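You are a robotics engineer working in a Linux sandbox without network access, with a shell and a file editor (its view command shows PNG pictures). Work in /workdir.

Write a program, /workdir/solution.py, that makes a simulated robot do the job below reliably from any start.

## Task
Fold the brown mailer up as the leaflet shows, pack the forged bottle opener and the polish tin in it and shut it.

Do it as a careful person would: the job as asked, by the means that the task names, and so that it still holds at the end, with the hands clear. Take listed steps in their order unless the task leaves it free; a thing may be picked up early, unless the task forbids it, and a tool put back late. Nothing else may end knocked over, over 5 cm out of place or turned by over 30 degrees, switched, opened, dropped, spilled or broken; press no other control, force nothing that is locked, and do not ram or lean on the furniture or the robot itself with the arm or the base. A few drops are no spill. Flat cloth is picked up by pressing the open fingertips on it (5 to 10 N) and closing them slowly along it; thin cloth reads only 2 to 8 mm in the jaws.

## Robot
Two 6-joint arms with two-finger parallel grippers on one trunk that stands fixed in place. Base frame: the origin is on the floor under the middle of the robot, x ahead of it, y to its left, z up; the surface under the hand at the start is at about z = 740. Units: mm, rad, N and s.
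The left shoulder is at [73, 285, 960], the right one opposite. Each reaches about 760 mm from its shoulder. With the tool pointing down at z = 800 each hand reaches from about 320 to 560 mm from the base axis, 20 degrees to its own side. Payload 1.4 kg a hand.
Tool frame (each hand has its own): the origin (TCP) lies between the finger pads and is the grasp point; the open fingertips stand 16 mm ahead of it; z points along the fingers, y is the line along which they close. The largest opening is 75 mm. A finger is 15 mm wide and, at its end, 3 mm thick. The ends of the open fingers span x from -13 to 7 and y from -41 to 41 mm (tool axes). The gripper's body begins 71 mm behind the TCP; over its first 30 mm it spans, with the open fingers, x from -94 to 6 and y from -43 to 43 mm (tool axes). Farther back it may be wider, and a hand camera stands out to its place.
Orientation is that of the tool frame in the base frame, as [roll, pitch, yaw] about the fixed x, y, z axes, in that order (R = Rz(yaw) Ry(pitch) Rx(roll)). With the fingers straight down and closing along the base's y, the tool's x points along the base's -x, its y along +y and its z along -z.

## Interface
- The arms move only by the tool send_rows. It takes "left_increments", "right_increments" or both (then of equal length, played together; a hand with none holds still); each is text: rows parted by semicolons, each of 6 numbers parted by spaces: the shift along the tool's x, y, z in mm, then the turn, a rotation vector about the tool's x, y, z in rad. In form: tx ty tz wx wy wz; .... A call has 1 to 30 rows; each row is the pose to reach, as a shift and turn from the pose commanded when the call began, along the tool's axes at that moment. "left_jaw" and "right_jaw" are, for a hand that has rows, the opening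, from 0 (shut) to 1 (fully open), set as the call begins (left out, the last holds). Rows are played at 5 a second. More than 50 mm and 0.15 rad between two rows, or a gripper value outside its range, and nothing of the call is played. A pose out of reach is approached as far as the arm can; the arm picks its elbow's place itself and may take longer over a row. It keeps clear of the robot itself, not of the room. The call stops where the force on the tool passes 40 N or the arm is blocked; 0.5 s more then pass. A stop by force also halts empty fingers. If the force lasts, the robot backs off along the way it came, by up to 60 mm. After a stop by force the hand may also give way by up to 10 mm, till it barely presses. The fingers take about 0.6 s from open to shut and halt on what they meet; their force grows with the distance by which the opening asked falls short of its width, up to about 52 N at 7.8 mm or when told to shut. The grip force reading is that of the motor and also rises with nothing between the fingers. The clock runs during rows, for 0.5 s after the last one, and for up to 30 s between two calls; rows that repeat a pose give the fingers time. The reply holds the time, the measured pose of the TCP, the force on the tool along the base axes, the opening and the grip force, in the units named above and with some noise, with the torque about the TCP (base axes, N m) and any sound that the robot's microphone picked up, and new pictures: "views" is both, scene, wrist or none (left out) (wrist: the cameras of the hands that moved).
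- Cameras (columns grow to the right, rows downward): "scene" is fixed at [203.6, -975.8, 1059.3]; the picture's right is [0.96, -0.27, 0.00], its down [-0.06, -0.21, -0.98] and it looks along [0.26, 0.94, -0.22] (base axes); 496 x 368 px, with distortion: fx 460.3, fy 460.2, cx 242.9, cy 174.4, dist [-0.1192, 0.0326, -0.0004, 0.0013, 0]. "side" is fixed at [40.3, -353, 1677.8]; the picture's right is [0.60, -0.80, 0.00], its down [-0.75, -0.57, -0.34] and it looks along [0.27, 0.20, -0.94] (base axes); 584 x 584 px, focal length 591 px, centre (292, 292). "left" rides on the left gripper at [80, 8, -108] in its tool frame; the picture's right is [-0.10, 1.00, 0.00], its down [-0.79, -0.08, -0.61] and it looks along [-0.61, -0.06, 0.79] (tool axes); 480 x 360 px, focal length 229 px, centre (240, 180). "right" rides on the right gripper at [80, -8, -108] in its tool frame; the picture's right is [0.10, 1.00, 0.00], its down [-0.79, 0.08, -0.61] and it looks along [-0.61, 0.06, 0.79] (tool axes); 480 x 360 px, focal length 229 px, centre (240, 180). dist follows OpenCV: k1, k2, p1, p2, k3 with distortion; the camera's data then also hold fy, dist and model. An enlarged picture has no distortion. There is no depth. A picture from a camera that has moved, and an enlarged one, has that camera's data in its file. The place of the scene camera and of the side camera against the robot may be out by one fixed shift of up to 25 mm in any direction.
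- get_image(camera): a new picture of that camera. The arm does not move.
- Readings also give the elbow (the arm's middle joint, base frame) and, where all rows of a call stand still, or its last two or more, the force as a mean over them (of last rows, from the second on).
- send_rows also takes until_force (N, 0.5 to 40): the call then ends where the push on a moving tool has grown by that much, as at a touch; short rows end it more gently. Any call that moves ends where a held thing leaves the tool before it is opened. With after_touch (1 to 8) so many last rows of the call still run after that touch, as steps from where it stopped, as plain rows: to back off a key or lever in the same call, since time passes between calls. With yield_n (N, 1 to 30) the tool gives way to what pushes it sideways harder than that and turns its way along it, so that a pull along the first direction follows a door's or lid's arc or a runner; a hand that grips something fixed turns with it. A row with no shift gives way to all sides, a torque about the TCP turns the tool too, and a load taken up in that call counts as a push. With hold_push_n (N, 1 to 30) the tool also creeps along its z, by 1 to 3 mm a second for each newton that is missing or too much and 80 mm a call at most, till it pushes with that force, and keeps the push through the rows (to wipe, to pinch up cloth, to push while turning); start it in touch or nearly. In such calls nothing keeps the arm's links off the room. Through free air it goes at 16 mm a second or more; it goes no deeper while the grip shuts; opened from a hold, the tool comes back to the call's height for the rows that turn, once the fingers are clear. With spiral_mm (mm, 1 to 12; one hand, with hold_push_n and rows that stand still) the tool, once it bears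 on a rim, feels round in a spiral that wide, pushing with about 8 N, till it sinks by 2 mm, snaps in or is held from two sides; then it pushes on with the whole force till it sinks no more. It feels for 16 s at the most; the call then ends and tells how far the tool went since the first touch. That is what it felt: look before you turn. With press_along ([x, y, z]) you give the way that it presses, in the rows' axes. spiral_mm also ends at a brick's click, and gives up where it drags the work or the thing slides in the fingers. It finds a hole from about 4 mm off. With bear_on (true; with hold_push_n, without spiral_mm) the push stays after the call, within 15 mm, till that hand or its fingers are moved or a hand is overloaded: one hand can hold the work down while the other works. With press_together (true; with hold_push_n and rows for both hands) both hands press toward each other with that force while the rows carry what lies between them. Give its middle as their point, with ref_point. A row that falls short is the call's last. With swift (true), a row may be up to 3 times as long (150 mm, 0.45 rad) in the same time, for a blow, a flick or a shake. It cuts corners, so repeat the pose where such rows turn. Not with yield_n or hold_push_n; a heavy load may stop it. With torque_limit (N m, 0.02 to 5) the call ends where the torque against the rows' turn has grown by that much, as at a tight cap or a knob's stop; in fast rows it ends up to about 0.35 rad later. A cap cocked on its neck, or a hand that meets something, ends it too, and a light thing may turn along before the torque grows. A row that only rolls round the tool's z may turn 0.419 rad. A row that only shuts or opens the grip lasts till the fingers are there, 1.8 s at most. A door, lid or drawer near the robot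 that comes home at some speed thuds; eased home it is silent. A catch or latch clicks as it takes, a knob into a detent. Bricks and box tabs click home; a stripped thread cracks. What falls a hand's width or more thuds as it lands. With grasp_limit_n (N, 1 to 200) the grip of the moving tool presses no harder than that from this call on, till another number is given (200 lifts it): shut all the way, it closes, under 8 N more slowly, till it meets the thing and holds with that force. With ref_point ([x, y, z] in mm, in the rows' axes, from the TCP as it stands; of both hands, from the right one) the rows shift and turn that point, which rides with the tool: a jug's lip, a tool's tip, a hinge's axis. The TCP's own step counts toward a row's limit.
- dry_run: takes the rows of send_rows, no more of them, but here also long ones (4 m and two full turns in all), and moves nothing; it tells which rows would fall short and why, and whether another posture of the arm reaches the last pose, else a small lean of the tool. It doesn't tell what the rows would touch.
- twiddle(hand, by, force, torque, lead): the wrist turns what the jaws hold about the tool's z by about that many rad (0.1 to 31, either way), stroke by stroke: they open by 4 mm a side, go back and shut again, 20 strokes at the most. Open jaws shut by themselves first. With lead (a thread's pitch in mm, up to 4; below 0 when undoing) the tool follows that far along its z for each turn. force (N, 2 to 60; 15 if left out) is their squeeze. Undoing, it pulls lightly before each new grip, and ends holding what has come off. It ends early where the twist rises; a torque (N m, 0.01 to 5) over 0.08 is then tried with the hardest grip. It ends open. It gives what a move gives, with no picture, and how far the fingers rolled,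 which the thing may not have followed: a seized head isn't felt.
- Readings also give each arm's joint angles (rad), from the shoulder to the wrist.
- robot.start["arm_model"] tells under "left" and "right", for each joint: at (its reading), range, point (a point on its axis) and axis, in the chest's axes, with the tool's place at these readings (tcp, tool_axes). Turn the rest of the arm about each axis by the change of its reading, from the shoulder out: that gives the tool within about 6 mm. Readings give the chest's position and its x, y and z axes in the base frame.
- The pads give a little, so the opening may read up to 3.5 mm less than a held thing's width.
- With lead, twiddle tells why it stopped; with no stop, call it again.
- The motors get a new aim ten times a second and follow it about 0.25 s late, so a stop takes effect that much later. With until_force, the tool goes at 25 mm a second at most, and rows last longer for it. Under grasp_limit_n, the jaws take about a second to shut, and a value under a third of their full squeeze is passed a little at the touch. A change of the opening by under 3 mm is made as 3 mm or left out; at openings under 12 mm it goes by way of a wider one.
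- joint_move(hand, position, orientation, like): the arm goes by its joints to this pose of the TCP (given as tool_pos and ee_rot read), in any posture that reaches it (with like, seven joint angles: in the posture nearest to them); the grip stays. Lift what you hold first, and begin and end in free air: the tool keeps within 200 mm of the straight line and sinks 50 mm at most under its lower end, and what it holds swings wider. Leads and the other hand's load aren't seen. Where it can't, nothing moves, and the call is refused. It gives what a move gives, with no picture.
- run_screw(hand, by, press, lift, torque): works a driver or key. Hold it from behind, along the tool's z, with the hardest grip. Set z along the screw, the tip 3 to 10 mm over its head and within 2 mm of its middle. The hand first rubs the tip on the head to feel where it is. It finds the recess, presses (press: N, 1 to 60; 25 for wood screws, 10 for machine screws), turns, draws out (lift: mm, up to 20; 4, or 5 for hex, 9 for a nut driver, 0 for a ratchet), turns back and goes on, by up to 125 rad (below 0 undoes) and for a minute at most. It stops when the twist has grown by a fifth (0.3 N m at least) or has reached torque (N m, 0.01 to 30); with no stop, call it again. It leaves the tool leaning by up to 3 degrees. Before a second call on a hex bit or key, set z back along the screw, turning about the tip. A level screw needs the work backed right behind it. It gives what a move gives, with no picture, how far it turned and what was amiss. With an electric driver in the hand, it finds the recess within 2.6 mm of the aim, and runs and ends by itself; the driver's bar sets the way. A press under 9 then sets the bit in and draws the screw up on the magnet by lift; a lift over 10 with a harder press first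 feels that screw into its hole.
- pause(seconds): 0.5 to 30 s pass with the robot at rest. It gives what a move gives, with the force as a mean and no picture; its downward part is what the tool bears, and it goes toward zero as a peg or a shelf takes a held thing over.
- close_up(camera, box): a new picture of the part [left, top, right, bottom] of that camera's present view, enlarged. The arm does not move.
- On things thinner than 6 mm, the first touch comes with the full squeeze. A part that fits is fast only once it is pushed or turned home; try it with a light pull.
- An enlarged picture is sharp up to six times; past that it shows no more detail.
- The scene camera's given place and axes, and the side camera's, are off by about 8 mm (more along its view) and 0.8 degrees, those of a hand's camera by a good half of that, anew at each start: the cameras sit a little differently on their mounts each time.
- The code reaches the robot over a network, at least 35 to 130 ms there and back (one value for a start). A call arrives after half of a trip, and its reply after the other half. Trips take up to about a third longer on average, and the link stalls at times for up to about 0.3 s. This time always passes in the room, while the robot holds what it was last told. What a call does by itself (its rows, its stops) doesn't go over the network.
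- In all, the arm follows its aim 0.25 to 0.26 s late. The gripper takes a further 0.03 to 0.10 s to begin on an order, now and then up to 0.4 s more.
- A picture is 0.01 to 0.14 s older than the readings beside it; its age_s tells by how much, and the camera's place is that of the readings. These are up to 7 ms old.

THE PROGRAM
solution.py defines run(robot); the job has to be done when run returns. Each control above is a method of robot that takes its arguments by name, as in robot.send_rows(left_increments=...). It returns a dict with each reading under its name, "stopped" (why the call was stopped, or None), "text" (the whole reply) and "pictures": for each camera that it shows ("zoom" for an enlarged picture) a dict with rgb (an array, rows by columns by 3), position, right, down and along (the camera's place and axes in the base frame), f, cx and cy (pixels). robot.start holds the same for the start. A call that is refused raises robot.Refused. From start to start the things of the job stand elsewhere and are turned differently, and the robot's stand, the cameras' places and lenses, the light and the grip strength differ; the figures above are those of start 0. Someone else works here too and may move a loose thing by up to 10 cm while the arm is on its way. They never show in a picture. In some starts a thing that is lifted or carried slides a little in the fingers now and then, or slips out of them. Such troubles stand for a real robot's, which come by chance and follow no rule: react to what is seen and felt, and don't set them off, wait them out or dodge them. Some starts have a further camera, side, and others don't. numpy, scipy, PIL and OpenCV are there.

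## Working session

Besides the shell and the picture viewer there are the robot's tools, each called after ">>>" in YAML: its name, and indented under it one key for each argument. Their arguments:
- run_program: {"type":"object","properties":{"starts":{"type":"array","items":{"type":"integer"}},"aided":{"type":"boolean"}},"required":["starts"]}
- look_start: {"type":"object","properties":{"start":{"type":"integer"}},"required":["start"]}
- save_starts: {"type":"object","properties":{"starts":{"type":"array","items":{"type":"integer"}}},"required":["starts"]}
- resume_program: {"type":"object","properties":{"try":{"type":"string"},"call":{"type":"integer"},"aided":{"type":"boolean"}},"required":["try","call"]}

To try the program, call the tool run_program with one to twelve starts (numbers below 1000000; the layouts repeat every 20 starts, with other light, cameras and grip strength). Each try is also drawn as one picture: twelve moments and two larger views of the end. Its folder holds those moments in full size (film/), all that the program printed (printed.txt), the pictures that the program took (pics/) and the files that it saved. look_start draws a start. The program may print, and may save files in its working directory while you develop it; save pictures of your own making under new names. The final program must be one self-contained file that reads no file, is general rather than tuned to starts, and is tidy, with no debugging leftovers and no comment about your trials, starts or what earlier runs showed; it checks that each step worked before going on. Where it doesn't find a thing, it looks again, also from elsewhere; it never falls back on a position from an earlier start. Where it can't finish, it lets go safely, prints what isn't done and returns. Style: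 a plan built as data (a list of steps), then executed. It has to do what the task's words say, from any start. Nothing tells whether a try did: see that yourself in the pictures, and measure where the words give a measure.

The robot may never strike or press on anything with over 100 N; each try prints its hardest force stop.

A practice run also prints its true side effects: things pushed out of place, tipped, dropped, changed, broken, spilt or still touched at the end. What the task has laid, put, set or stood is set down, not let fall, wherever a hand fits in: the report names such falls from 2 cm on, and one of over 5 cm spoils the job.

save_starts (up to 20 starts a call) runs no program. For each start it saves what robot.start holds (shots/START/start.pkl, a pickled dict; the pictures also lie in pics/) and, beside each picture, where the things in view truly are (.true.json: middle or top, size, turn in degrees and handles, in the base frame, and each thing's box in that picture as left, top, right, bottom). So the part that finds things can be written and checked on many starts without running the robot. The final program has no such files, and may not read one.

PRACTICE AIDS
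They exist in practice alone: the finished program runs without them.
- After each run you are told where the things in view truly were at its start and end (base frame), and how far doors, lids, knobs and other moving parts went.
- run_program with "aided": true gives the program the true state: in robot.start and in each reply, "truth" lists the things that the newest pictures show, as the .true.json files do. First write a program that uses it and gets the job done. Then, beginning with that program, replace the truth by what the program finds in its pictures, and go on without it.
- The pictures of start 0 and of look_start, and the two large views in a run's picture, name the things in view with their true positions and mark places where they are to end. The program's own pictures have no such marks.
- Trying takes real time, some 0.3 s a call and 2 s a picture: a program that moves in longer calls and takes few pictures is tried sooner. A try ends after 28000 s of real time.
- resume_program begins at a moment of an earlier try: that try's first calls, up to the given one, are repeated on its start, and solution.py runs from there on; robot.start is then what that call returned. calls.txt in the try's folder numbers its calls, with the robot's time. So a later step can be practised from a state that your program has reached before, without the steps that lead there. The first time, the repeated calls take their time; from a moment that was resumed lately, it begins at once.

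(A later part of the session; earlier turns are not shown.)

```bash
cd /workdir; ls; wc -l src/*; cat mk.sh; cat dev/all.py; cat dev/h.py
```

```text
all.sh
dev
last.sh
lg.py
mk.sh
old
pics
rd.py
res.sh
res2.sh
rl.sh
rr.sh
rt.py
runs
sheet.py
shots
solution.py
src
start0
w
  176 src/a_geo.py
  101 src/b_blank.py
  205 src/c_vision.py
  182 src/c_wtrack.py
  250 src/d_rig.py
   71 src/e_goals.py
  158 src/g_job.py
   73 src/h_asurvey.py
  213 src/h_awares.py
  547 src/h_steps.py
   79 src/h_xplan.py
 2055 total
#!/bin/bash
cd /workdir; cat src/[a-h]_*.py dev/h.py "$@" > solution.py; python3 -c "import ast;ast.parse(open('solution.py').read())"
def main(job):
    job.notes=['shut','roll']
    execute(job,build_plan())
import pickle, os, time
np.set_printoptions(suppress=True,precision=1,linewidth=170)
def say(*a):
    with open('say.txt','a') as f: print(*a,file=f)
class Spy:
    def __init__(s,robot): s._r=robot; s.start=robot.start; s.Refused=robot.Refused; s.log=[('start',{},robot.start,'')]; s.n=0; s.tag=''; s.truth={}; s.looks=[]
    def __getattr__(s,name):
        f=getattr(s._r,name)
        def g(**k):
            s.n+=1
            r=f(**k); s.log.append((name,k,r,s.tag))
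            if r.get('pictures'): s.truth.update(truths(r))
            if r.get('stopped') or 'out of reach' in r['text']: say('  !!',s.n,(r.get('stopped') or '')[:90],[x for x in r['text'].split('\n') if 'reach' in x])
            for x in r['text'].split('\n'):
                if 'heard' in x: say('  ~~',s.n,x)
            return r
        return g
    def save(s): pickle.dump(s.log,open('log.pkl','wb')); pickle.dump(s.looks,open('looks.pkl','wb'))
def plain(k):
    k=k.replace('brown mailer ','').replace('wall top','rim').replace(' wall','').replace('lid wing','wing').replace(' flap','')
    return {'brown mailer':'box','polish tin':'tin','forged bottle opener':'opener'}.get(k,k)
def truths(r):
    T={plain(t['name']):t for t in r.get('truth') or []}; m=T.get('box')
    def pitch(k):
        a=rz(-m['yaw'])@T[k]['axis']*(1 if 'left' in k else -1); return np.degrees(np.arctan2(a[2],a[1]))
    if m and m['tilt']<2:
        for h in HANDS:
            if 'front' not in T and h+' front ear' in T: T['front']={'now':-pitch(h+' front ear')}
            if 'back' not in T and h+' back ear' in T: T['back']={'now':pitch(h+' back ear')}
        for h in HANDS:
            if 'lid' not in T and h+' wing' in T and 'back' in T: T['lid']={'now':wrap(pitch(h+' wing')-T['back']['now'])}
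    return T
def truth_line(T):
    m=T.get('box')
    return (str([int(c) for c in m['centre']])+' %g %g | '%(m['yaw'],m['tilt']) if m else '')+', '.join('%s %.0f'%(k.replace('left ','L').replace('right ','R'),t['now']) for k,t in sorted(T.items()) if 'now' in t and abs(t['now'])>1.5)
PIV={'front':(0,-56.4),'back':(0,56.4),'left outer':(-98.2,0),'right outer':(98.2,0)}
def truth_place(T):
    m=T.get('box')
    if not m: return None
    P=[((0,0),m['centre'][:2])]+[(p,T[k]['pivot'][:2]) for k,p in PIV.items() if 'pivot' in T.get(k,'')]
    return least_squares(lambda x:np.r_[np.ravel([apply(on_table(*x),(*p,0))[:2]-q for p,q in P]),x[2]-m['yaw']],[*m['centre'][:2],m['yaw']]).x
def zoom(spy,cams,cam,pt,size):
    p=cams[cam]; d=np.array(pt,float)-p['position']; z=d@p['along']
    x=p['f']*(d@p['right'])/z+p['cx'];y=p['f']*(d@p['down'])/z+p['cy'];w=p['f']*size/z/2
    H,W=p['rgb'].shape[:2]
    return spy.close_up(camera=cam,box=[int(max(0,x-w)),int(max(0,y-w*H/W)),int(min(W,x+w)),int(min(H,y+w*H/W))])
class Dev(Job):
    notes=False; side='left'; mock=False; label=''; off=None; stop=None; most=999; seen=None
    def note(s,tag,pt=(0,30,50),size=480,cam='scene'):
        if s.mock or not s.notes or (s.notes is not True and not any(n in s.label for n in s.notes)): return
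        spy=s.rig.robot; spy.tag=s.label+' '+tag; r=zoom(spy,s.cams,cam,apply(s.box,pt),size)
        say('  ',tag,*['%s%s%s%.0f'%(h[0],s.felt('left',h)[0].round().astype(int),(-s.box[:3,:3].T@s.arms[h].force).round().astype(int),s.arms[h].width) for h in HANDS if s.felt('left',h)[0][2]<190],truth_line(truths(r)))
    def look(s,loose=()):
        if s.mock: return s.stand_by(*HANDS)
        spy=s.rig.robot; spy.tag=s.label+' look'; spy.truth={}; s.seen=None
        spy.looks.append((len(spy.log),s.box,dict(s.angles),set(s.locked),loose,{h:a.errors for h,a in s.arms.items()}))
        s.seen=Job.look(s,loose); return s.seen
    def begin(s,step):
        s.most-=1
        if s.most<0 or s.stop and s.stop in step.name: raise KeyboardInterrupt
        s.label=step.action.__name__+''.join(' '+str(x)[0] for x in step.args); s.rig.robot.tag=s.label; s.seen=None; s.t0=time.time()
    def trouble(s,step,e):
        import traceback; say('  TROUBLE',s.label,s.rig.robot.n,str(e)[:110],[f'{f.name}:{f.lineno}' for f in traceback.extract_tb(e.__traceback__)][1:-2]); s.note('failed')
    def end(s,step):
        if s.mock: return
        spy=s.rig.robot; T=spy.truth; p=truth_place(T); out=[]
        if s.seen:
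            if p is not None and s.off is None: s.off=s.box@inv(on_table(*p)); out+=['off',place_of(s.box)-p]
            out+=['%.2f'%s.seen.share,place_of(s.box).round()]
            if p is not None: out+=['err',place_of(s.box)-place_of(s.off@on_table(*p))]
            out+=['%s %.0f/%.0f'%(k.replace('left ','L').replace('right ','R'),s.angles[k],T[k]['now'] if k in T else np.nan) for k in HINGES if (k in (step.hinges or ()) and k not in s.locked) or (k in T and abs(T[k]['now']-s.angles[k])>6)]
        for k in step.args:
            if k in s.things and k in T: out+=[k,place_of(s.things[k]).round(),'true',T[k]['centre'],T[k]['yaw'],T[k]['tilt']]
        say('OK ' if step.done(s) else 'NOT',s.label,'#%d'%s.attempt,'n=%d'%spy.n,'t=%d'%s.rig.reply['t'],*out)
        d={k:v for k,v in vars(s).items() if k not in('rig','arms','calibration','mock','notes','seen','stop','most')}
        os.makedirs('cp',exist_ok=True); pickle.dump((spy.n,{h:vars(a) for h,a in s.arms.items()},d,s.calibration.places,s.calibration.sightings),open('cp/%d.pkl'%spy.n,'wb'))
    def load(s,run,n):
        import glob
        n,arms,d,s.calibration.places,s.calibration.sightings=pickle.load(open(glob.glob('/workdir/runs/%s*/cp/%d.pkl'%(run,n))[-1],'rb')); spy=s.rig.robot
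        vars(s).update(d); spy.n+=n
        for h,a in s.arms.items():
            for k in ('errors','told','aim','load','calibrated'): setattr(a,k,arms[h][k])
    def pick(s,names):
        import glob
        def off(x):
            run,n=x.split(':')[:2]; a=pickle.load(open(glob.glob('/workdir/runs/%s/cp/%s.pkl'%(run,n))[-1],'rb'))[1]
            return sum(np.abs(a[h]['q']-s.arms[h].q).sum() for h in HANDS)
        x=min(names,key=off); run,n,*step=x.split(':'); s.load(run,int(n)); say('resumed',x,'%.4f'%off(x))
        if step: s.at=next(i for i,p in enumerate(build_plan()) if step[0].replace('_',' ') in p.name)
def begin(robot):
    spy=Spy(robot)
    if 'left_joint angles' not in spy.start: spy.start=spy.pause(seconds=.5)
    job=Dev(spy); job.mock=hasattr(type(robot),'is_mock')
    job.cams={k:{**v,'rgb':v['rgb'][...,0]*0} for k,v in (robot.start.get('pictures') or {}).items() if k in('scene','side')}
    if job.mock: robot.job=job
    return job
def run(robot):
    job=begin(robot); t0=time.time()
    try: main(job); say('DONE')
    except Failed as e: say('FAILED',e); job.let_go()
    except KeyboardInterrupt: say('STOPPED')
    finally: say('real %d s'%(time.time()-t0),truth_line(job.rig.robot.truth)); job.rig.robot.save()
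```

```bash
cd /workdir; cat src/d_rig.py src/e_goals.py src/g_job.py src/h_xplan.py
```

```text
# ---------------------------------------------------------------- the robot

class Arm:
    """One arm: what it reads, what it was told, and how the true arm differs from its readings."""

    SAG = np.array([0, 0.03, 0.13, 0.4, 0.6, 0.6])
    STIFFNESS = np.array([240, 280, 240, 20, 15, 13.0])
    # Expected sizes: camera mount (6), joint offsets in degrees (6), further sag in degrees per N m (6), foot (6).
    SPREAD = np.array([5, 5, 5, 1.5, 1.5, 1.5, 1, 1, 1, 4, 2, 2, 0.01, 0.03, 0.05, 0.12, 0.3, 0.5, 12, 12, 8, 3, 3, 0.1])

    def __init__(self, hand):
        self.hand = hand
        self.errors, self.calibrated = np.zeros(24), False
        self.q = self.read = self.told = self.aim = self.width = self.force = None
        self.load, self.rests, self.trim = NO_PUSH, 0, np.zeros(3)

    def let_be(self):
        """After a stop, the command is about what the arm reads."""
        self.told, self.aim, self.load, self.rests = self.read, self.q, NO_PUSH, 0

    def hang_free(self):
        """In free air the arm is where it was told but for friction, which keeps the record of its command true."""
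        self.rests, self.trim = min(self.rests + 1, 12), np.zeros(3)
        self.told = between(self.told, self.read, 1 / self.rests)
        self.aim = ik(self.hand, self.told, self.q)[0]

    def update(self, reply):
        h = self.hand
        self.read = pose(Rotation.from_euler('xyz', reply[h + '_ee_rot']).as_matrix(), reply[h + '_tool_pos'])
        self.q = np.delete(reply[h + '_joint angles'], 2)
        self.width = reply[h + '_width']
        self.force = np.array(reply.get(h + '_mean force', reply[h + '_contact_force']))

    def bend(self, torques, errors):
        return np.radians(errors[6:12] + (self.SAG + errors[12:18]) * torques)

    def foot(self, errors):
        at = shift(60, 300 * SIDE[self.hand], 920)
        return at @ nudge(errors[18:]) @ inv(at)

    def tool(self, q=None, errors=None, torques=None):
        """True pose of the tool at these readings."""
        q = self.q if q is None else q
        errors = self.errors if errors is None else errors
        torques = gravity_torques(self.hand, q) if torques is None else torques
        return self.foot(errors) @ fk(self.hand, q + self.bend(torques, errors))

    def camera(self, q=None, errors=None, torques=None):
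        errors = self.errors if errors is None else errors
        return self.tool(q, errors, torques) @ camera_mount(self.hand) @ nudge(errors[:6])

    def joints_for(self, T, near=None):
        """The readings at which the tool truly is at T, or None."""
        near = self.q if near is None else near
        true, short = ik(self.hand, inv(self.foot(self.errors)) @ T, near, limited=False)
        q = true - self.bend(gravity_torques(self.hand, true), self.errors)
        return q if short < 0.3 and joint_room(q) > 0.015 else None

    def levers(self, q):
        """Joint torques in N m for each newton at the fingertips."""
        frames, axes, points = chain(self.hand, q)
        return np.cross(axes, apply(frames[-1] @ TOOL_ZERO, (0, 0, TIP)) - points) / 1000

    def straining(self, q, load):
        """The command under which the soft arm stays at q while its fingertips push with this force."""
        return q + (1 / self.STIFFNESS + np.radians(self.SAG)) * (self.levers(q) @ load)

    def strain(self):
        return self.STIFFNESS * (ik(self.hand, self.told, self.q)[0] - self.q)

    def push(self):
        """The force with which the fingertips push, from how far the joints trail their command."""
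        weights = np.array([0.2, 0.2, 0.2, 1, 1, 1])
        return np.linalg.lstsq(self.levers(self.q) * weights[:, None], self.strain() * weights, rcond=None)[0]

    def fingertip(self):
        torques = gravity_torques(self.hand, self.q) - self.levers(self.q) @ self.push()
        return apply(self.tool(torques=torques), (0, 0, TIP))

    def lag(self):
        """How far the fingertips are from their goal."""
        return apply(self.tool(self.aim), (0, 0, TIP)) - self.fingertip()


class Rig:
    """Moves the two arms by true poses and takes pictures."""

    def __init__(self, robot):
        self.robot = robot
        self.arms = {hand: Arm(hand) for hand in HANDS}
        self.clicks = 0
        self.take(robot.start)
        for arm in self.arms.values():
            arm.let_be()

    def take(self, reply):
        self.reply = reply
        self.clicks += reply['text'].count('click')
        for arm in self.arms.values():
            arm.update(reply)
        return reply

    def views(self):
        """The hand cameras' pictures of the last reply."""
        pictures = self.reply.get('pictures') or {}
        return [View(self.arms[h], pictures[h]) for h in HANDS if h in pictures]

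    def wait(self, seconds):
        self.take(self.robot.pause(seconds=seconds))

    def still_jaws(self, *hands):
        """Waits till these hands' fingers have come to rest."""
        for _ in range(6):
            before = [self.arms[hand].width for hand in hands]
            self.wait(0.5)
            if np.allclose(before, [self.arms[hand].width for hand in hands], atol=0.6):
                return

    def line(self, hand, goals, step=25.0, turn=6.0):
        """Rows that take the tool on straight lines through these goals: true poses, or poses with a push."""
        arm = self.arms[hand]
        q, load = arm.aim, arm.load
        rows, last = [], arm.tool(q)
        for goal in goals:
            T, push = goal if isinstance(goal, tuple) else (goal, NO_PUSH)
            T = shift(*arm.trim) @ T
            move = inv(last) @ T
            change = np.linalg.norm(push - load)
            far, angle = np.linalg.norm(move[:3, 3]), np.degrees(np.linalg.norm(logr(move[:3, :3])))
            n = max(1, int(0.99 + max(far / step, angle / turn, change / 5, (angle + change) / 8, (far + 5 * change) / 46)))
            for s in np.arange(1, n + 1) / n:
                q = arm.joints_for(between(last, T, s), q)
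                if q is None:
                    raise Failed(f'the {hand} hand does not reach {T[:3, 3].round()}')
                rows.append((q, load + (push - load) * s))
            last, load = T, push
        return rows

    def swing(self, hand, goals):
        """Rows that take the arm through these postures."""
        rows, last = [], self.arms[hand].aim
        for q in goals:
            fine = [fk(hand, last + (q - last) * s) for s in np.linspace(0, 1, 9)]
            moves = [inv(a) @ b for a, b in zip(fine, fine[1:])]
            n = int(8 * max(max(np.linalg.norm(m[:3, 3]) / 36, np.linalg.norm(logr(m[:3, :3])) / 0.12) for m in moves)) + 1
            rows += [(last + (q - last) * (i + 1) / n, np.zeros(3)) for i in range(n)]
            last = q
        return rows

    def play(self, rows, jaws=None, rest=1, look=False, **options):
        """Plays rows for one hand or both."""
        n = max(map(len, rows.values())) + rest
        rows = {h: r + r[-1:] * (n - len(r)) for h, r in rows.items()}
        slips = 0
        while n > 0:
            call, loaded = dict(options), {h: (a.aim, a.load) for h, a in self.arms.items() if a.load.any()}
            for hand in rows:
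                arm, part = self.arms[hand], rows[hand][:30]
                poses = [fk(hand, arm.straining(*row)) for row in part]
                call[hand + '_increments'] = '; '.join(
                    '%.3f %.3f %.3f %.5f %.5f %.5f' % (*T[:3, 3], *logr(T[:3, :3])) for T in inv(arm.told) @ poses)
                if jaws and hand in jaws:
                    call[hand + '_jaw'] = min(1.0, jaws[hand] / 75)
                arm.told, (arm.aim, arm.load) = poses[-1], part[-1]
            if look and n <= 30:
                call['views'] = 'wrist'
            reply = self.take(self.robot.send_rows(**call))
            trouble = reply['stopped'] or re.search('.*out of reach.*', reply['text'])
            if not trouble:
                rows, n = {h: r[30:] for h, r in rows.items()}, n - 30
                continue
            for hand, arm in self.arms.items():
                if hand in rows or reply['stopped']:
                    arm.let_be()
            slips += 1
            if 'left the tool' not in str(trouble) or slips > 2:
                raise Failed(reply['stopped'] or trouble[0])
            # Card that springs off the fingers ends the call and unloads both arms: load them again and go on.
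            done = int(re.search(r'row (\d+)', trouble)[1]) - 1
            rows = {h: r[done:] for h, r in {**{h: [row] * n for h, row in loaded.items()}, **rows}.items()}
            rows = {h: [(s * r[0][0] + (1 - s) * self.arms[h].q, s * r[0][1]) for s in (0.25, 0.5, 0.75)] + r
                    for h, r in rows.items()}
            n += 3 - done

    def move(self, goals, jaws=None, step=25.0, turn=6.0, **options):
        self.play({h: self.line(h, g, step, turn) for h, g in goals.items()}, jaws, **options)

    def fly(self, goals, jaws=None, **options):
        """Moves by the joints, through free air."""
        postures = {h: self.arms[h].joints_for(T) for h, T in goals.items()}
        for hand, q in postures.items():
            if q is None:
                raise Failed(f'the {hand} hand does not reach {goals[hand][:3, 3].round()}')
        self.play({h: self.swing(h, [q]) for h, q in postures.items()}, jaws, **options)
        for hand in goals:
            self.arms[hand].hang_free()

    def bear(self, goals, *newtons, axes=UP):
        """Presses down at these poses, harder and harder, till the fingertips bear on something, and feels where."""
        for i, force in enumerate(newtons + 4 * newtons[-1:], 1):
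            self.move({h: [(T, -force * UP)] for h, T in goals.items()}, step=6, rest=2)
            self.feel(*goals, axes=axes)
            if i >= len(newtons) and all(self.arms[hand].push()[2] < -0.65 * force for hand in goals):
                return

    def feel(self, *hands, axes=UP):
        """Till the next flight, goals shift to where the fingertips are, along these axes."""
        for hand in hands:
            self.arms[hand].trim = self.arms[hand].trim - self.arms[hand].lag() * axes


class Calibration:
    """Finds each arm's errors from its camera's views of the flat blank."""

    def __init__(self, arms):
        self.arms = arms
        self.places = []
        self.sightings = []

    def add(self, view, camera, weight):
        self.sightings.append((view.hand, view.q, gravity_torques(view.hand, view.q), len(self.places) - 1,
                               inv(camera), weight))

    def misfits(self, hand, errors, places):
        arm, blanks = self.arms[hand], [inv(on_table(*p)) for p in places]
        return [weight @ twist(seen @ blanks[k] @ arm.camera(q, errors, torques))
                for h, q, torques, k, seen, weight in self.sightings if h == hand]

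    def solve(self):
        """Gauss-Newton steps on both arms' errors and the blank's places; views that fit badly count less."""
        for _ in range(4):
            x = np.r_[self.arms['left'].errors, self.arms['right'].errors, np.ravel(self.places)]
            spread = np.r_[Arm.SPREAD, Arm.SPREAD, np.full(len(x) - 48, 1e3)]
            A, b = [np.diag(1 / spread)], [np.r_[-x[:48] / spread[:48], np.zeros(len(x) - 48)]]
            for i, hand in enumerate(HANDS):
                def misfit(y):
                    return np.ravel(self.misfits(hand, y[24 * i:24 * i + 24], y[48:].reshape(-1, 3)))
                r = misfit(x)
                J = np.zeros((len(r), len(x)))
                for k in [*range(24 * i, 24 * i + 24), *range(48, len(x))]:
                    J[:, k] = (misfit(x + 0.01 * np.eye(len(x))[k]) - r) / 0.01
                size = np.linalg.norm(r.reshape(-1, 6), axis=1)
                trust = np.repeat(1 / np.sqrt(1 + (size / max(6, 2 * np.median(np.r_[size, 0]))) ** 2), 6)
                A.append(J * trust[:, None])
                b.append(-r * trust)
            x += np.linalg.lstsq(np.vstack(A), np.concatenate(b), rcond=None)[0]
            self.arms['left'].errors, self.arms['right'].errors = x[:24], x[24:48]
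            self.places = list(x[48:].reshape(-1, 3))


# ---------------------------------------------------------------- goals for the fingers
# A goal is a tool pose and the force with which the fingertips push there, both in the mailer's frame.
# Goals are written for work on the left side and are mirrored for the right.

MIRROR_U, MIRROR_Y = np.diag([-1.0, 1, 1, 1]), np.diag([1.0, -1, 1, 1])


def pointing(along, camera):
    """Tool axes with the fingers along one direction and the camera toward another."""
    z = unit(along)
    x = unit(camera - z * (z @ camera))
    return np.array([x, np.cross(z, x), z]).T


def lean(du, dv, camera):
    """The wrist leans by du degrees toward +u and dv toward +v; the camera stands at that bearing from +u."""
    return pointing((-np.tan(np.radians(du)), -np.tan(np.radians(dv)), -1), np.array([cosd(camera), sind(camera), 0]))


def slant(tilt, toward, camera):
    """The wrist leans by tilt degrees toward one bearing; the camera stands at another."""
    return pointing(-rz(toward) @ (sind(tilt), 0, cosd(tilt)), np.array([cosd(camera), sind(camera), 0]))


def at(R, place, push=NO_PUSH, aside=0.0):
    """The middle between the fingertips, or a point that far aside of it along the jaws, at this place."""
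    return pose(R, np.asarray(place, float) - R @ (0, aside, TIP)), np.asarray(push, float)


def tip(R, place, push=NO_PUSH, width=0.0, aside=0.0):
    """Like at, but the height is that of the fingers' lowest corner."""
    low = 6.7 * abs(R[2, 0]) + (width / 2 + 2.4) * abs(R[2, 1]) + aside * R[2, 1]
    return at(R, np.asarray(place, float) + low * UP, push, aside)


def moved(goal, by):
    return shift(*by) @ goal[0], NO_PUSH


def backed(goal, distance):
    return goal[0] @ shift(z=-distance), NO_PUSH


def outward(deg):
    """Direction of a left side flap that has been raised by this angle."""
    return np.array([-cosd(deg), 0, sind(deg)])


def side_flap(outer, rim, inner, r, v=0.0, off=0.0):
    """A point r along the left inner wall and off its middle plane, toward the face that lay on the table."""
    total = outer + rim + inner
    return ((-FLOOR_U, v, CARD / 2) + WALL_H * outward(outer) + (INNER_U - RIM_U) * outward(outer + rim)
            + r * outward(total) + off * outward(total - 90))


class Hold:
    """Shut fingers that press the card onto the table."""

    def __init__(self, R, u, v, newtons=20, w=CARD):
        self.R, self.u, self.v, self.w, self.newtons = R, u, v, w, newtons

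    def over(self, height):
        return tip(self.R, (self.u, self.v, self.w + height))

    def clear(self):
        return moved(backed(self.over(15), 70), (0, 0, 25))

    def on(self, against=NO_PUSH, newtons=None):
        return self.over(0)[0], -np.asarray(against) * (1, 1, 0) - (newtons or self.newtons) * UP


# ---------------------------------------------------------------- the work

VIEWPOINTS = [at(lean(-35, -5, 205), (-228, -55, 205)), at(lean(-20, -25, 235), (-165, -110, 230)),
              at(lean(-25, 0, 190), (-250, 0, 225))]


class Job:
    """What is known of the mailer, and the moves that all steps share."""

    def __init__(self, robot):
        self.rig = Rig(robot)
        self.arms = self.rig.arms
        self.calibration = Calibration(self.arms)
        self.box = self.home = self.tray = self.front = self.carrying = None
        self.angles = dict.fromkeys(HINGES, 0.0)
        self.locked, self.done, self.brought, self.things = set(), set(), set(), {}
        self.tries, self.attempt, self.at = Counter(), 0, 0

    def frame(self, side, box=None):
        box = self.box if box is None else box
        return box if side == 'left' else box @ MIRROR_U

    def goal(self, side, goal, box=None):
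        frame = self.frame(side, box)
        return frame @ goal[0] @ (np.eye(4) if side == 'left' else MIRROR_Y), frame[:3, :3] @ goal[1]

    def reaches(self, side, goal, hand=None):
        return self.arms[hand or side].joints_for(self.goal(side, goal)[0]) is not None

    def move(self, side, *work, hold=(), jaw=None, **options):
        """Straight moves of this side's hand and, with hold, of the other one."""
        goals = {h: [self.goal(side, g) for g in gs] for h, gs in ((side, work), (OTHER[side], hold)) if gs}
        self.rig.move(goals, None if jaw is None else {next(iter(goals)): jaw}, **options)

    def move_both(self, *goals, jaw=None, **options):
        self.rig.move({h: [self.goal(h, g) for g in goals] for h in HANDS},
                      None if jaw is None else dict.fromkeys(HANDS, jaw), **options)

    def slide(self, side, place, goals, **options):
        """Moves through these goals while the mailer, held by this hand, slides to a new place."""
        boxes = [between(self.box, place, (i + 1) / len(goals)) for i in range(len(goals))]
        self.rig.move({side: [self.goal(side, goal, box) for goal, box in zip(goals, boxes)]}, **options)
        self.box = place

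    def check_pinch(self, *hands):
        self.rig.still_jaws(*hands)
        for hand in hands:
            if not 0.9 < self.arms[hand].width < 6:
                raise Failed(f'the {hand} hand has missed the card')

    def fly(self, side, goal, jaw=0, hand=None):
        self.rig.fly({hand or side: self.goal(side, goal)[0]}, {hand or side: jaw}, rest=0, grasp_limit_n=200)

    def fly_both(self, goal, jaw=0):
        self.rig.fly({h: self.goal(h, goal)[0] for h in HANDS}, dict.fromkeys(HANDS, jaw), rest=0, grasp_limit_n=200)

    def stand_by(self, *hands, viewpoint=VIEWPOINTS[0], **options):
        x, y, _ = place_of(self.box)
        near = on_table(np.clip(x, 300, 420), np.clip(y, -80, 80), -90)
        self.rig.fly({h: self.goal(h, viewpoint, near)[0] for h in hands}, dict.fromkeys(hands, 75), **options)

    def guesses(self, loose):
        """The folds to expect. Till a side is rolled, the mailer may also have tipped onto its back wall."""
        upright = {**self.angles, 'floor': 0.0}
        if self.locked or not ('back' in loose or upright['back'] > 10):
            return [upright]
        return [upright] + [{**upright, 'floor': back, 'back': back} for back in (44, 31, 18)]

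    def look(self, loose=()):
        """Finds the mailer's place and folds anew; the named hinges may have turned far."""
        views, best = [], None
        for viewpoint in VIEWPOINTS:
            self.stand_by(*HANDS, viewpoint=viewpoint, rest=2, look=True, grasp_limit_n=200)
            views = views[-2:] + self.rig.views()
            cameras = [self.arms[view.hand].camera(view.q) for view in views]
            for far, angles in product((False, True), self.guesses(loose)):
                seen = Sighting(views, cameras, self.box, angles, self.locked).fit(loose, far)
                best = seen if best is None or seen.share > best.share else best
                if best.share > 0.62:
                    break
            if best.share > 0.7:
                break
        if best.share < 0.5:
            raise Failed('the mailer is not to be seen')
        self.box, self.angles = best.box, best.angles
        for name, lies in self.things.items():
            for found in (T for view, camera in zip(views, cameras) for T in find_ware(name, view, camera)):
                if name not in self.done and 25 < np.linalg.norm(found[:2, 3] - lies[:2, 3]) < 130:
                    say('  moved', name, place_of(lies), place_of(found))
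                    self.things[name] = found
        return best

    def let_go(self):
        """Sets down what is carried, eases off, opens the jaws a little and draws both hands back and up."""
        def attempt(hand, goal, jaw=None, **options):
            try:
                self.rig.move({hand: [goal(self.arms[hand].tool())]}, jaw and {hand: jaw}, step=12, rest=3, **options)
            except (Failed, self.rig.robot.Refused):
                return False
            return True

        if self.carrying:
            attempt(self.carrying, lambda T: shift(z=TABLE_Z + 4 - apply(T, (0, 0, TIP))[2]) @ T, until_force=10)
            self.carrying = None
        for hand, arm in self.arms.items():
            arm.trim = np.zeros(3)
            attempt(hand, lambda T: T)
            attempt(hand, lambda T: T, min(75, arm.width + 10), grasp_limit_n=200)
        for hand in sorted(HANDS, key=lambda h: -self.arms[h].tool()[2, 3]):
            if self.arms[hand].tool()[2, 3] < TABLE_Z + 200:
                attempt(hand, lambda T: T @ shift(z=-35))
                attempt(hand, lambda T: shift(y=25 * SIDE[hand], z=50) @ T) or attempt(hand, lambda T: shift(y=50 * SIDE[hand]) @ T)

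    def press(self, side, hold, hand=None):
        """Bears down on a spot, with the other side's hand unless one is named."""
        hand = hand or OTHER[side]
        self.fly(side, hold.clear(), hand=hand)
        self.rig.move({hand: [self.goal(side, hold.over(8))]}, rest=0)
        self.rig.bear({hand: self.goal(side, hold.over(0))[0]}, 5, 12, axes=(0.7, 0.7, 1))
        self.rig.move({hand: [self.goal(side, hold.on())]})

    def unpress(self, side, hold):
        self.move(side, hold=[hold.on(newtons=3), hold.over(0), hold.over(15), hold.clear()], rest=0)

    def felt(self, side, hand=None):
        """Where the fingertips are and how they push, as for the left side."""
        arm, back = self.arms[hand or side], np.linalg.inv(self.frame(side))
        return apply(back, arm.fingertip()), back[:3, :3] @ arm.push()

    def lift_edge(self, side, hold, edge, radius, push, top):
        """Raises a flat flap: one open finger presses on its edge and rubs it up to the top angle."""
        edge, toward, R, width = np.array([*edge, 0.0]), np.array([1.0, 0, 0]), lean(-9, 0, 270), 30
        aside = -np.sign(R[:, 1] @ toward) * width / 2

        def finger(ahead, height, forward=0.0, down=0.0):
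            return tip(R, edge + ahead * toward + height * UP, forward * toward - down * UP, width, aside)

        def arc(deg, forward):
            return finger(radius * (1 - cosd(deg)), radius * sind(deg), forward)

        braced = [hold.on(0.4 * push * toward)]
        self.fly(side, finger(-6, 70), width)
        for _ in range(4):
            self.move(side, finger(-6, 20), rest=0)
            self.move(side, finger(-5, 5), finger(-5, 0, 0, 2), step=12, rest=2)
            self.move(side, finger(0.5, 0, 3, 1), finger(0.5, 0, 4, 5), finger(0.5, -1, push, 5),
                      hold=braced, step=3, rest=2)
            self.move(side, finger(0.5, 2, push), finger(1, 7, push), arc(16, push), arc(26, push),
                      hold=braced, step=6)
            if self.felt(side)[1] @ toward > push / 2:
                break
            self.move(side, finger(-10, 35), hold=[hold.on()], rest=0)
        else:
            raise Failed('the finger keeps slipping off the edge')
        self.move(side, arc((26 + top) / 2, push), arc(top, 0.8 * push), hold=[hold.on()], step=6, rest=2)
        self.move(side, arc(top, 0), finger(-8, radius * sind(top)), finger(-10, 80), step=12, rest=0)


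# ---------------------------------------------------------------- the plan

# A step is tried until it is done, each time after the steps that it needs. A look follows, for which the hinges
# name the folds that the step may have changed.
Step = namedtuple('Step', 'name action args done needs hinges tries', defaults=[(), None, 4])


def folded(*hinges, least):
    return lambda job: sum(job.angles[name] for name in hinges) >= least


def build_plan():
    plan = [Step('find the blank', calibrate, (), lambda job: len(job.calibration.places) > 0)]
    found = [Step(f'find the {name}', locate, (name,), lambda job, n=name: n in job.things or n in job.done, tries=8)
             for name in WARES]
    aside = [Step(f'put the {name} aside', park, (name,), lambda job, n=name: is_parked(job, n), [step], tries=8)
             for name, step in zip(WARES, found)]
    ready = [*found, *aside, Step('draw the mailer to its working place', bring_home, (), is_home, aside, (), 16)]

    def add(name, action, args, done, hinges, needs=()):
        plan.append(Step(name, action, args, done, [*ready, *needs], hinges))
        return plan[-1]

    add('learn the arms at the working place', calibrate, (), lambda job: len(job.calibration.places) > 1, None)
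    for side in HANDS:
        flap = (side + ' rim', side + ' inner')
        lift = add(f'lift the {side} side flap', lift_side_flap, (side,), folded(*flap, least=13), flap)
        add(f'crease the {side} rim', crease_rim, (side,),
            lambda job, f=flap: f[0] in job.done and folded(*f, least=27)(job), flap, [lift])
    for side in HANDS:
        ear = (side + ' back ear',)
        lift = add(f'lift the {side} back ear', lift_back_ear, (side,), folded(*ear, least=13), ear)
        add(f'fold the {side} back ear', crease_back_ear, (side,), folded(*ear, least=82), ear, [lift])
    ready.append(add('raise the back wall', raise_back, (),
                     lambda job: job.angles['back'] - job.angles['floor'] > 30, ('back',)))
    add('raise the front wall', crease_front, (), folded('front', least=74), ('front', 'back'))
    for side in HANDS:
        ear = (side + ' front ear',)
        add(f'fold the {side} front ear', crease_front_ear, (side,), folded(*ear, least=76), ear)
    for side, action in zip(HANDS, (roll_first_side, roll_second_side)):
        wall = ('back', side + ' outer', side + ' rim', side + ' inner')
        rolled = add(f'roll the {side} wall in', action, (), folded(wall[1], least=70), wall)
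        add(f'press the {side} wall home', seat, (side,),
            lambda job, s=side: s + ' wall' in job.done and s + ' outer' in job.locked, wall, [rolled])
    for name in WARES:
        add(f'pack the {name}', pack, (name,), lambda job, n=name: n in job.done, ())
    for side in HANDS:
        wing = side + ' wing'
        add(f'fold the {side} wing', crease_wing, (side,), folded(wing, least=77), (wing, 'lid', 'tuck'))
    add('tuck the lid in', shut, (), folded('lid', least=81), ('lid', 'tuck'))
    return plan


def carry_out(job, step):
    while not step.done(job):
        need = next((need for need in step.needs if not need.done(job)), None)
        if need:
            carry_out(job, need)
            continue
        job.attempt = job.tries[step.name]
        job.tries[step.name] += 1
        if job.attempt >= step.tries:
            raise Failed(f'could not {step.name}')
        job.begin(step)
        try:
            step.action(job, *step.args)
        except (Failed, job.rig.robot.Refused) as trouble:
            job.trouble(step, trouble)
            job.let_go()
        if step.hinges is not None:
            job.look(step.hinges)
        job.end(step)
    del job.tries[step.name]


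def execute(job, plan):
    for step in plan[job.at:]:
        carry_out(job, step)
        job.at += 1
```

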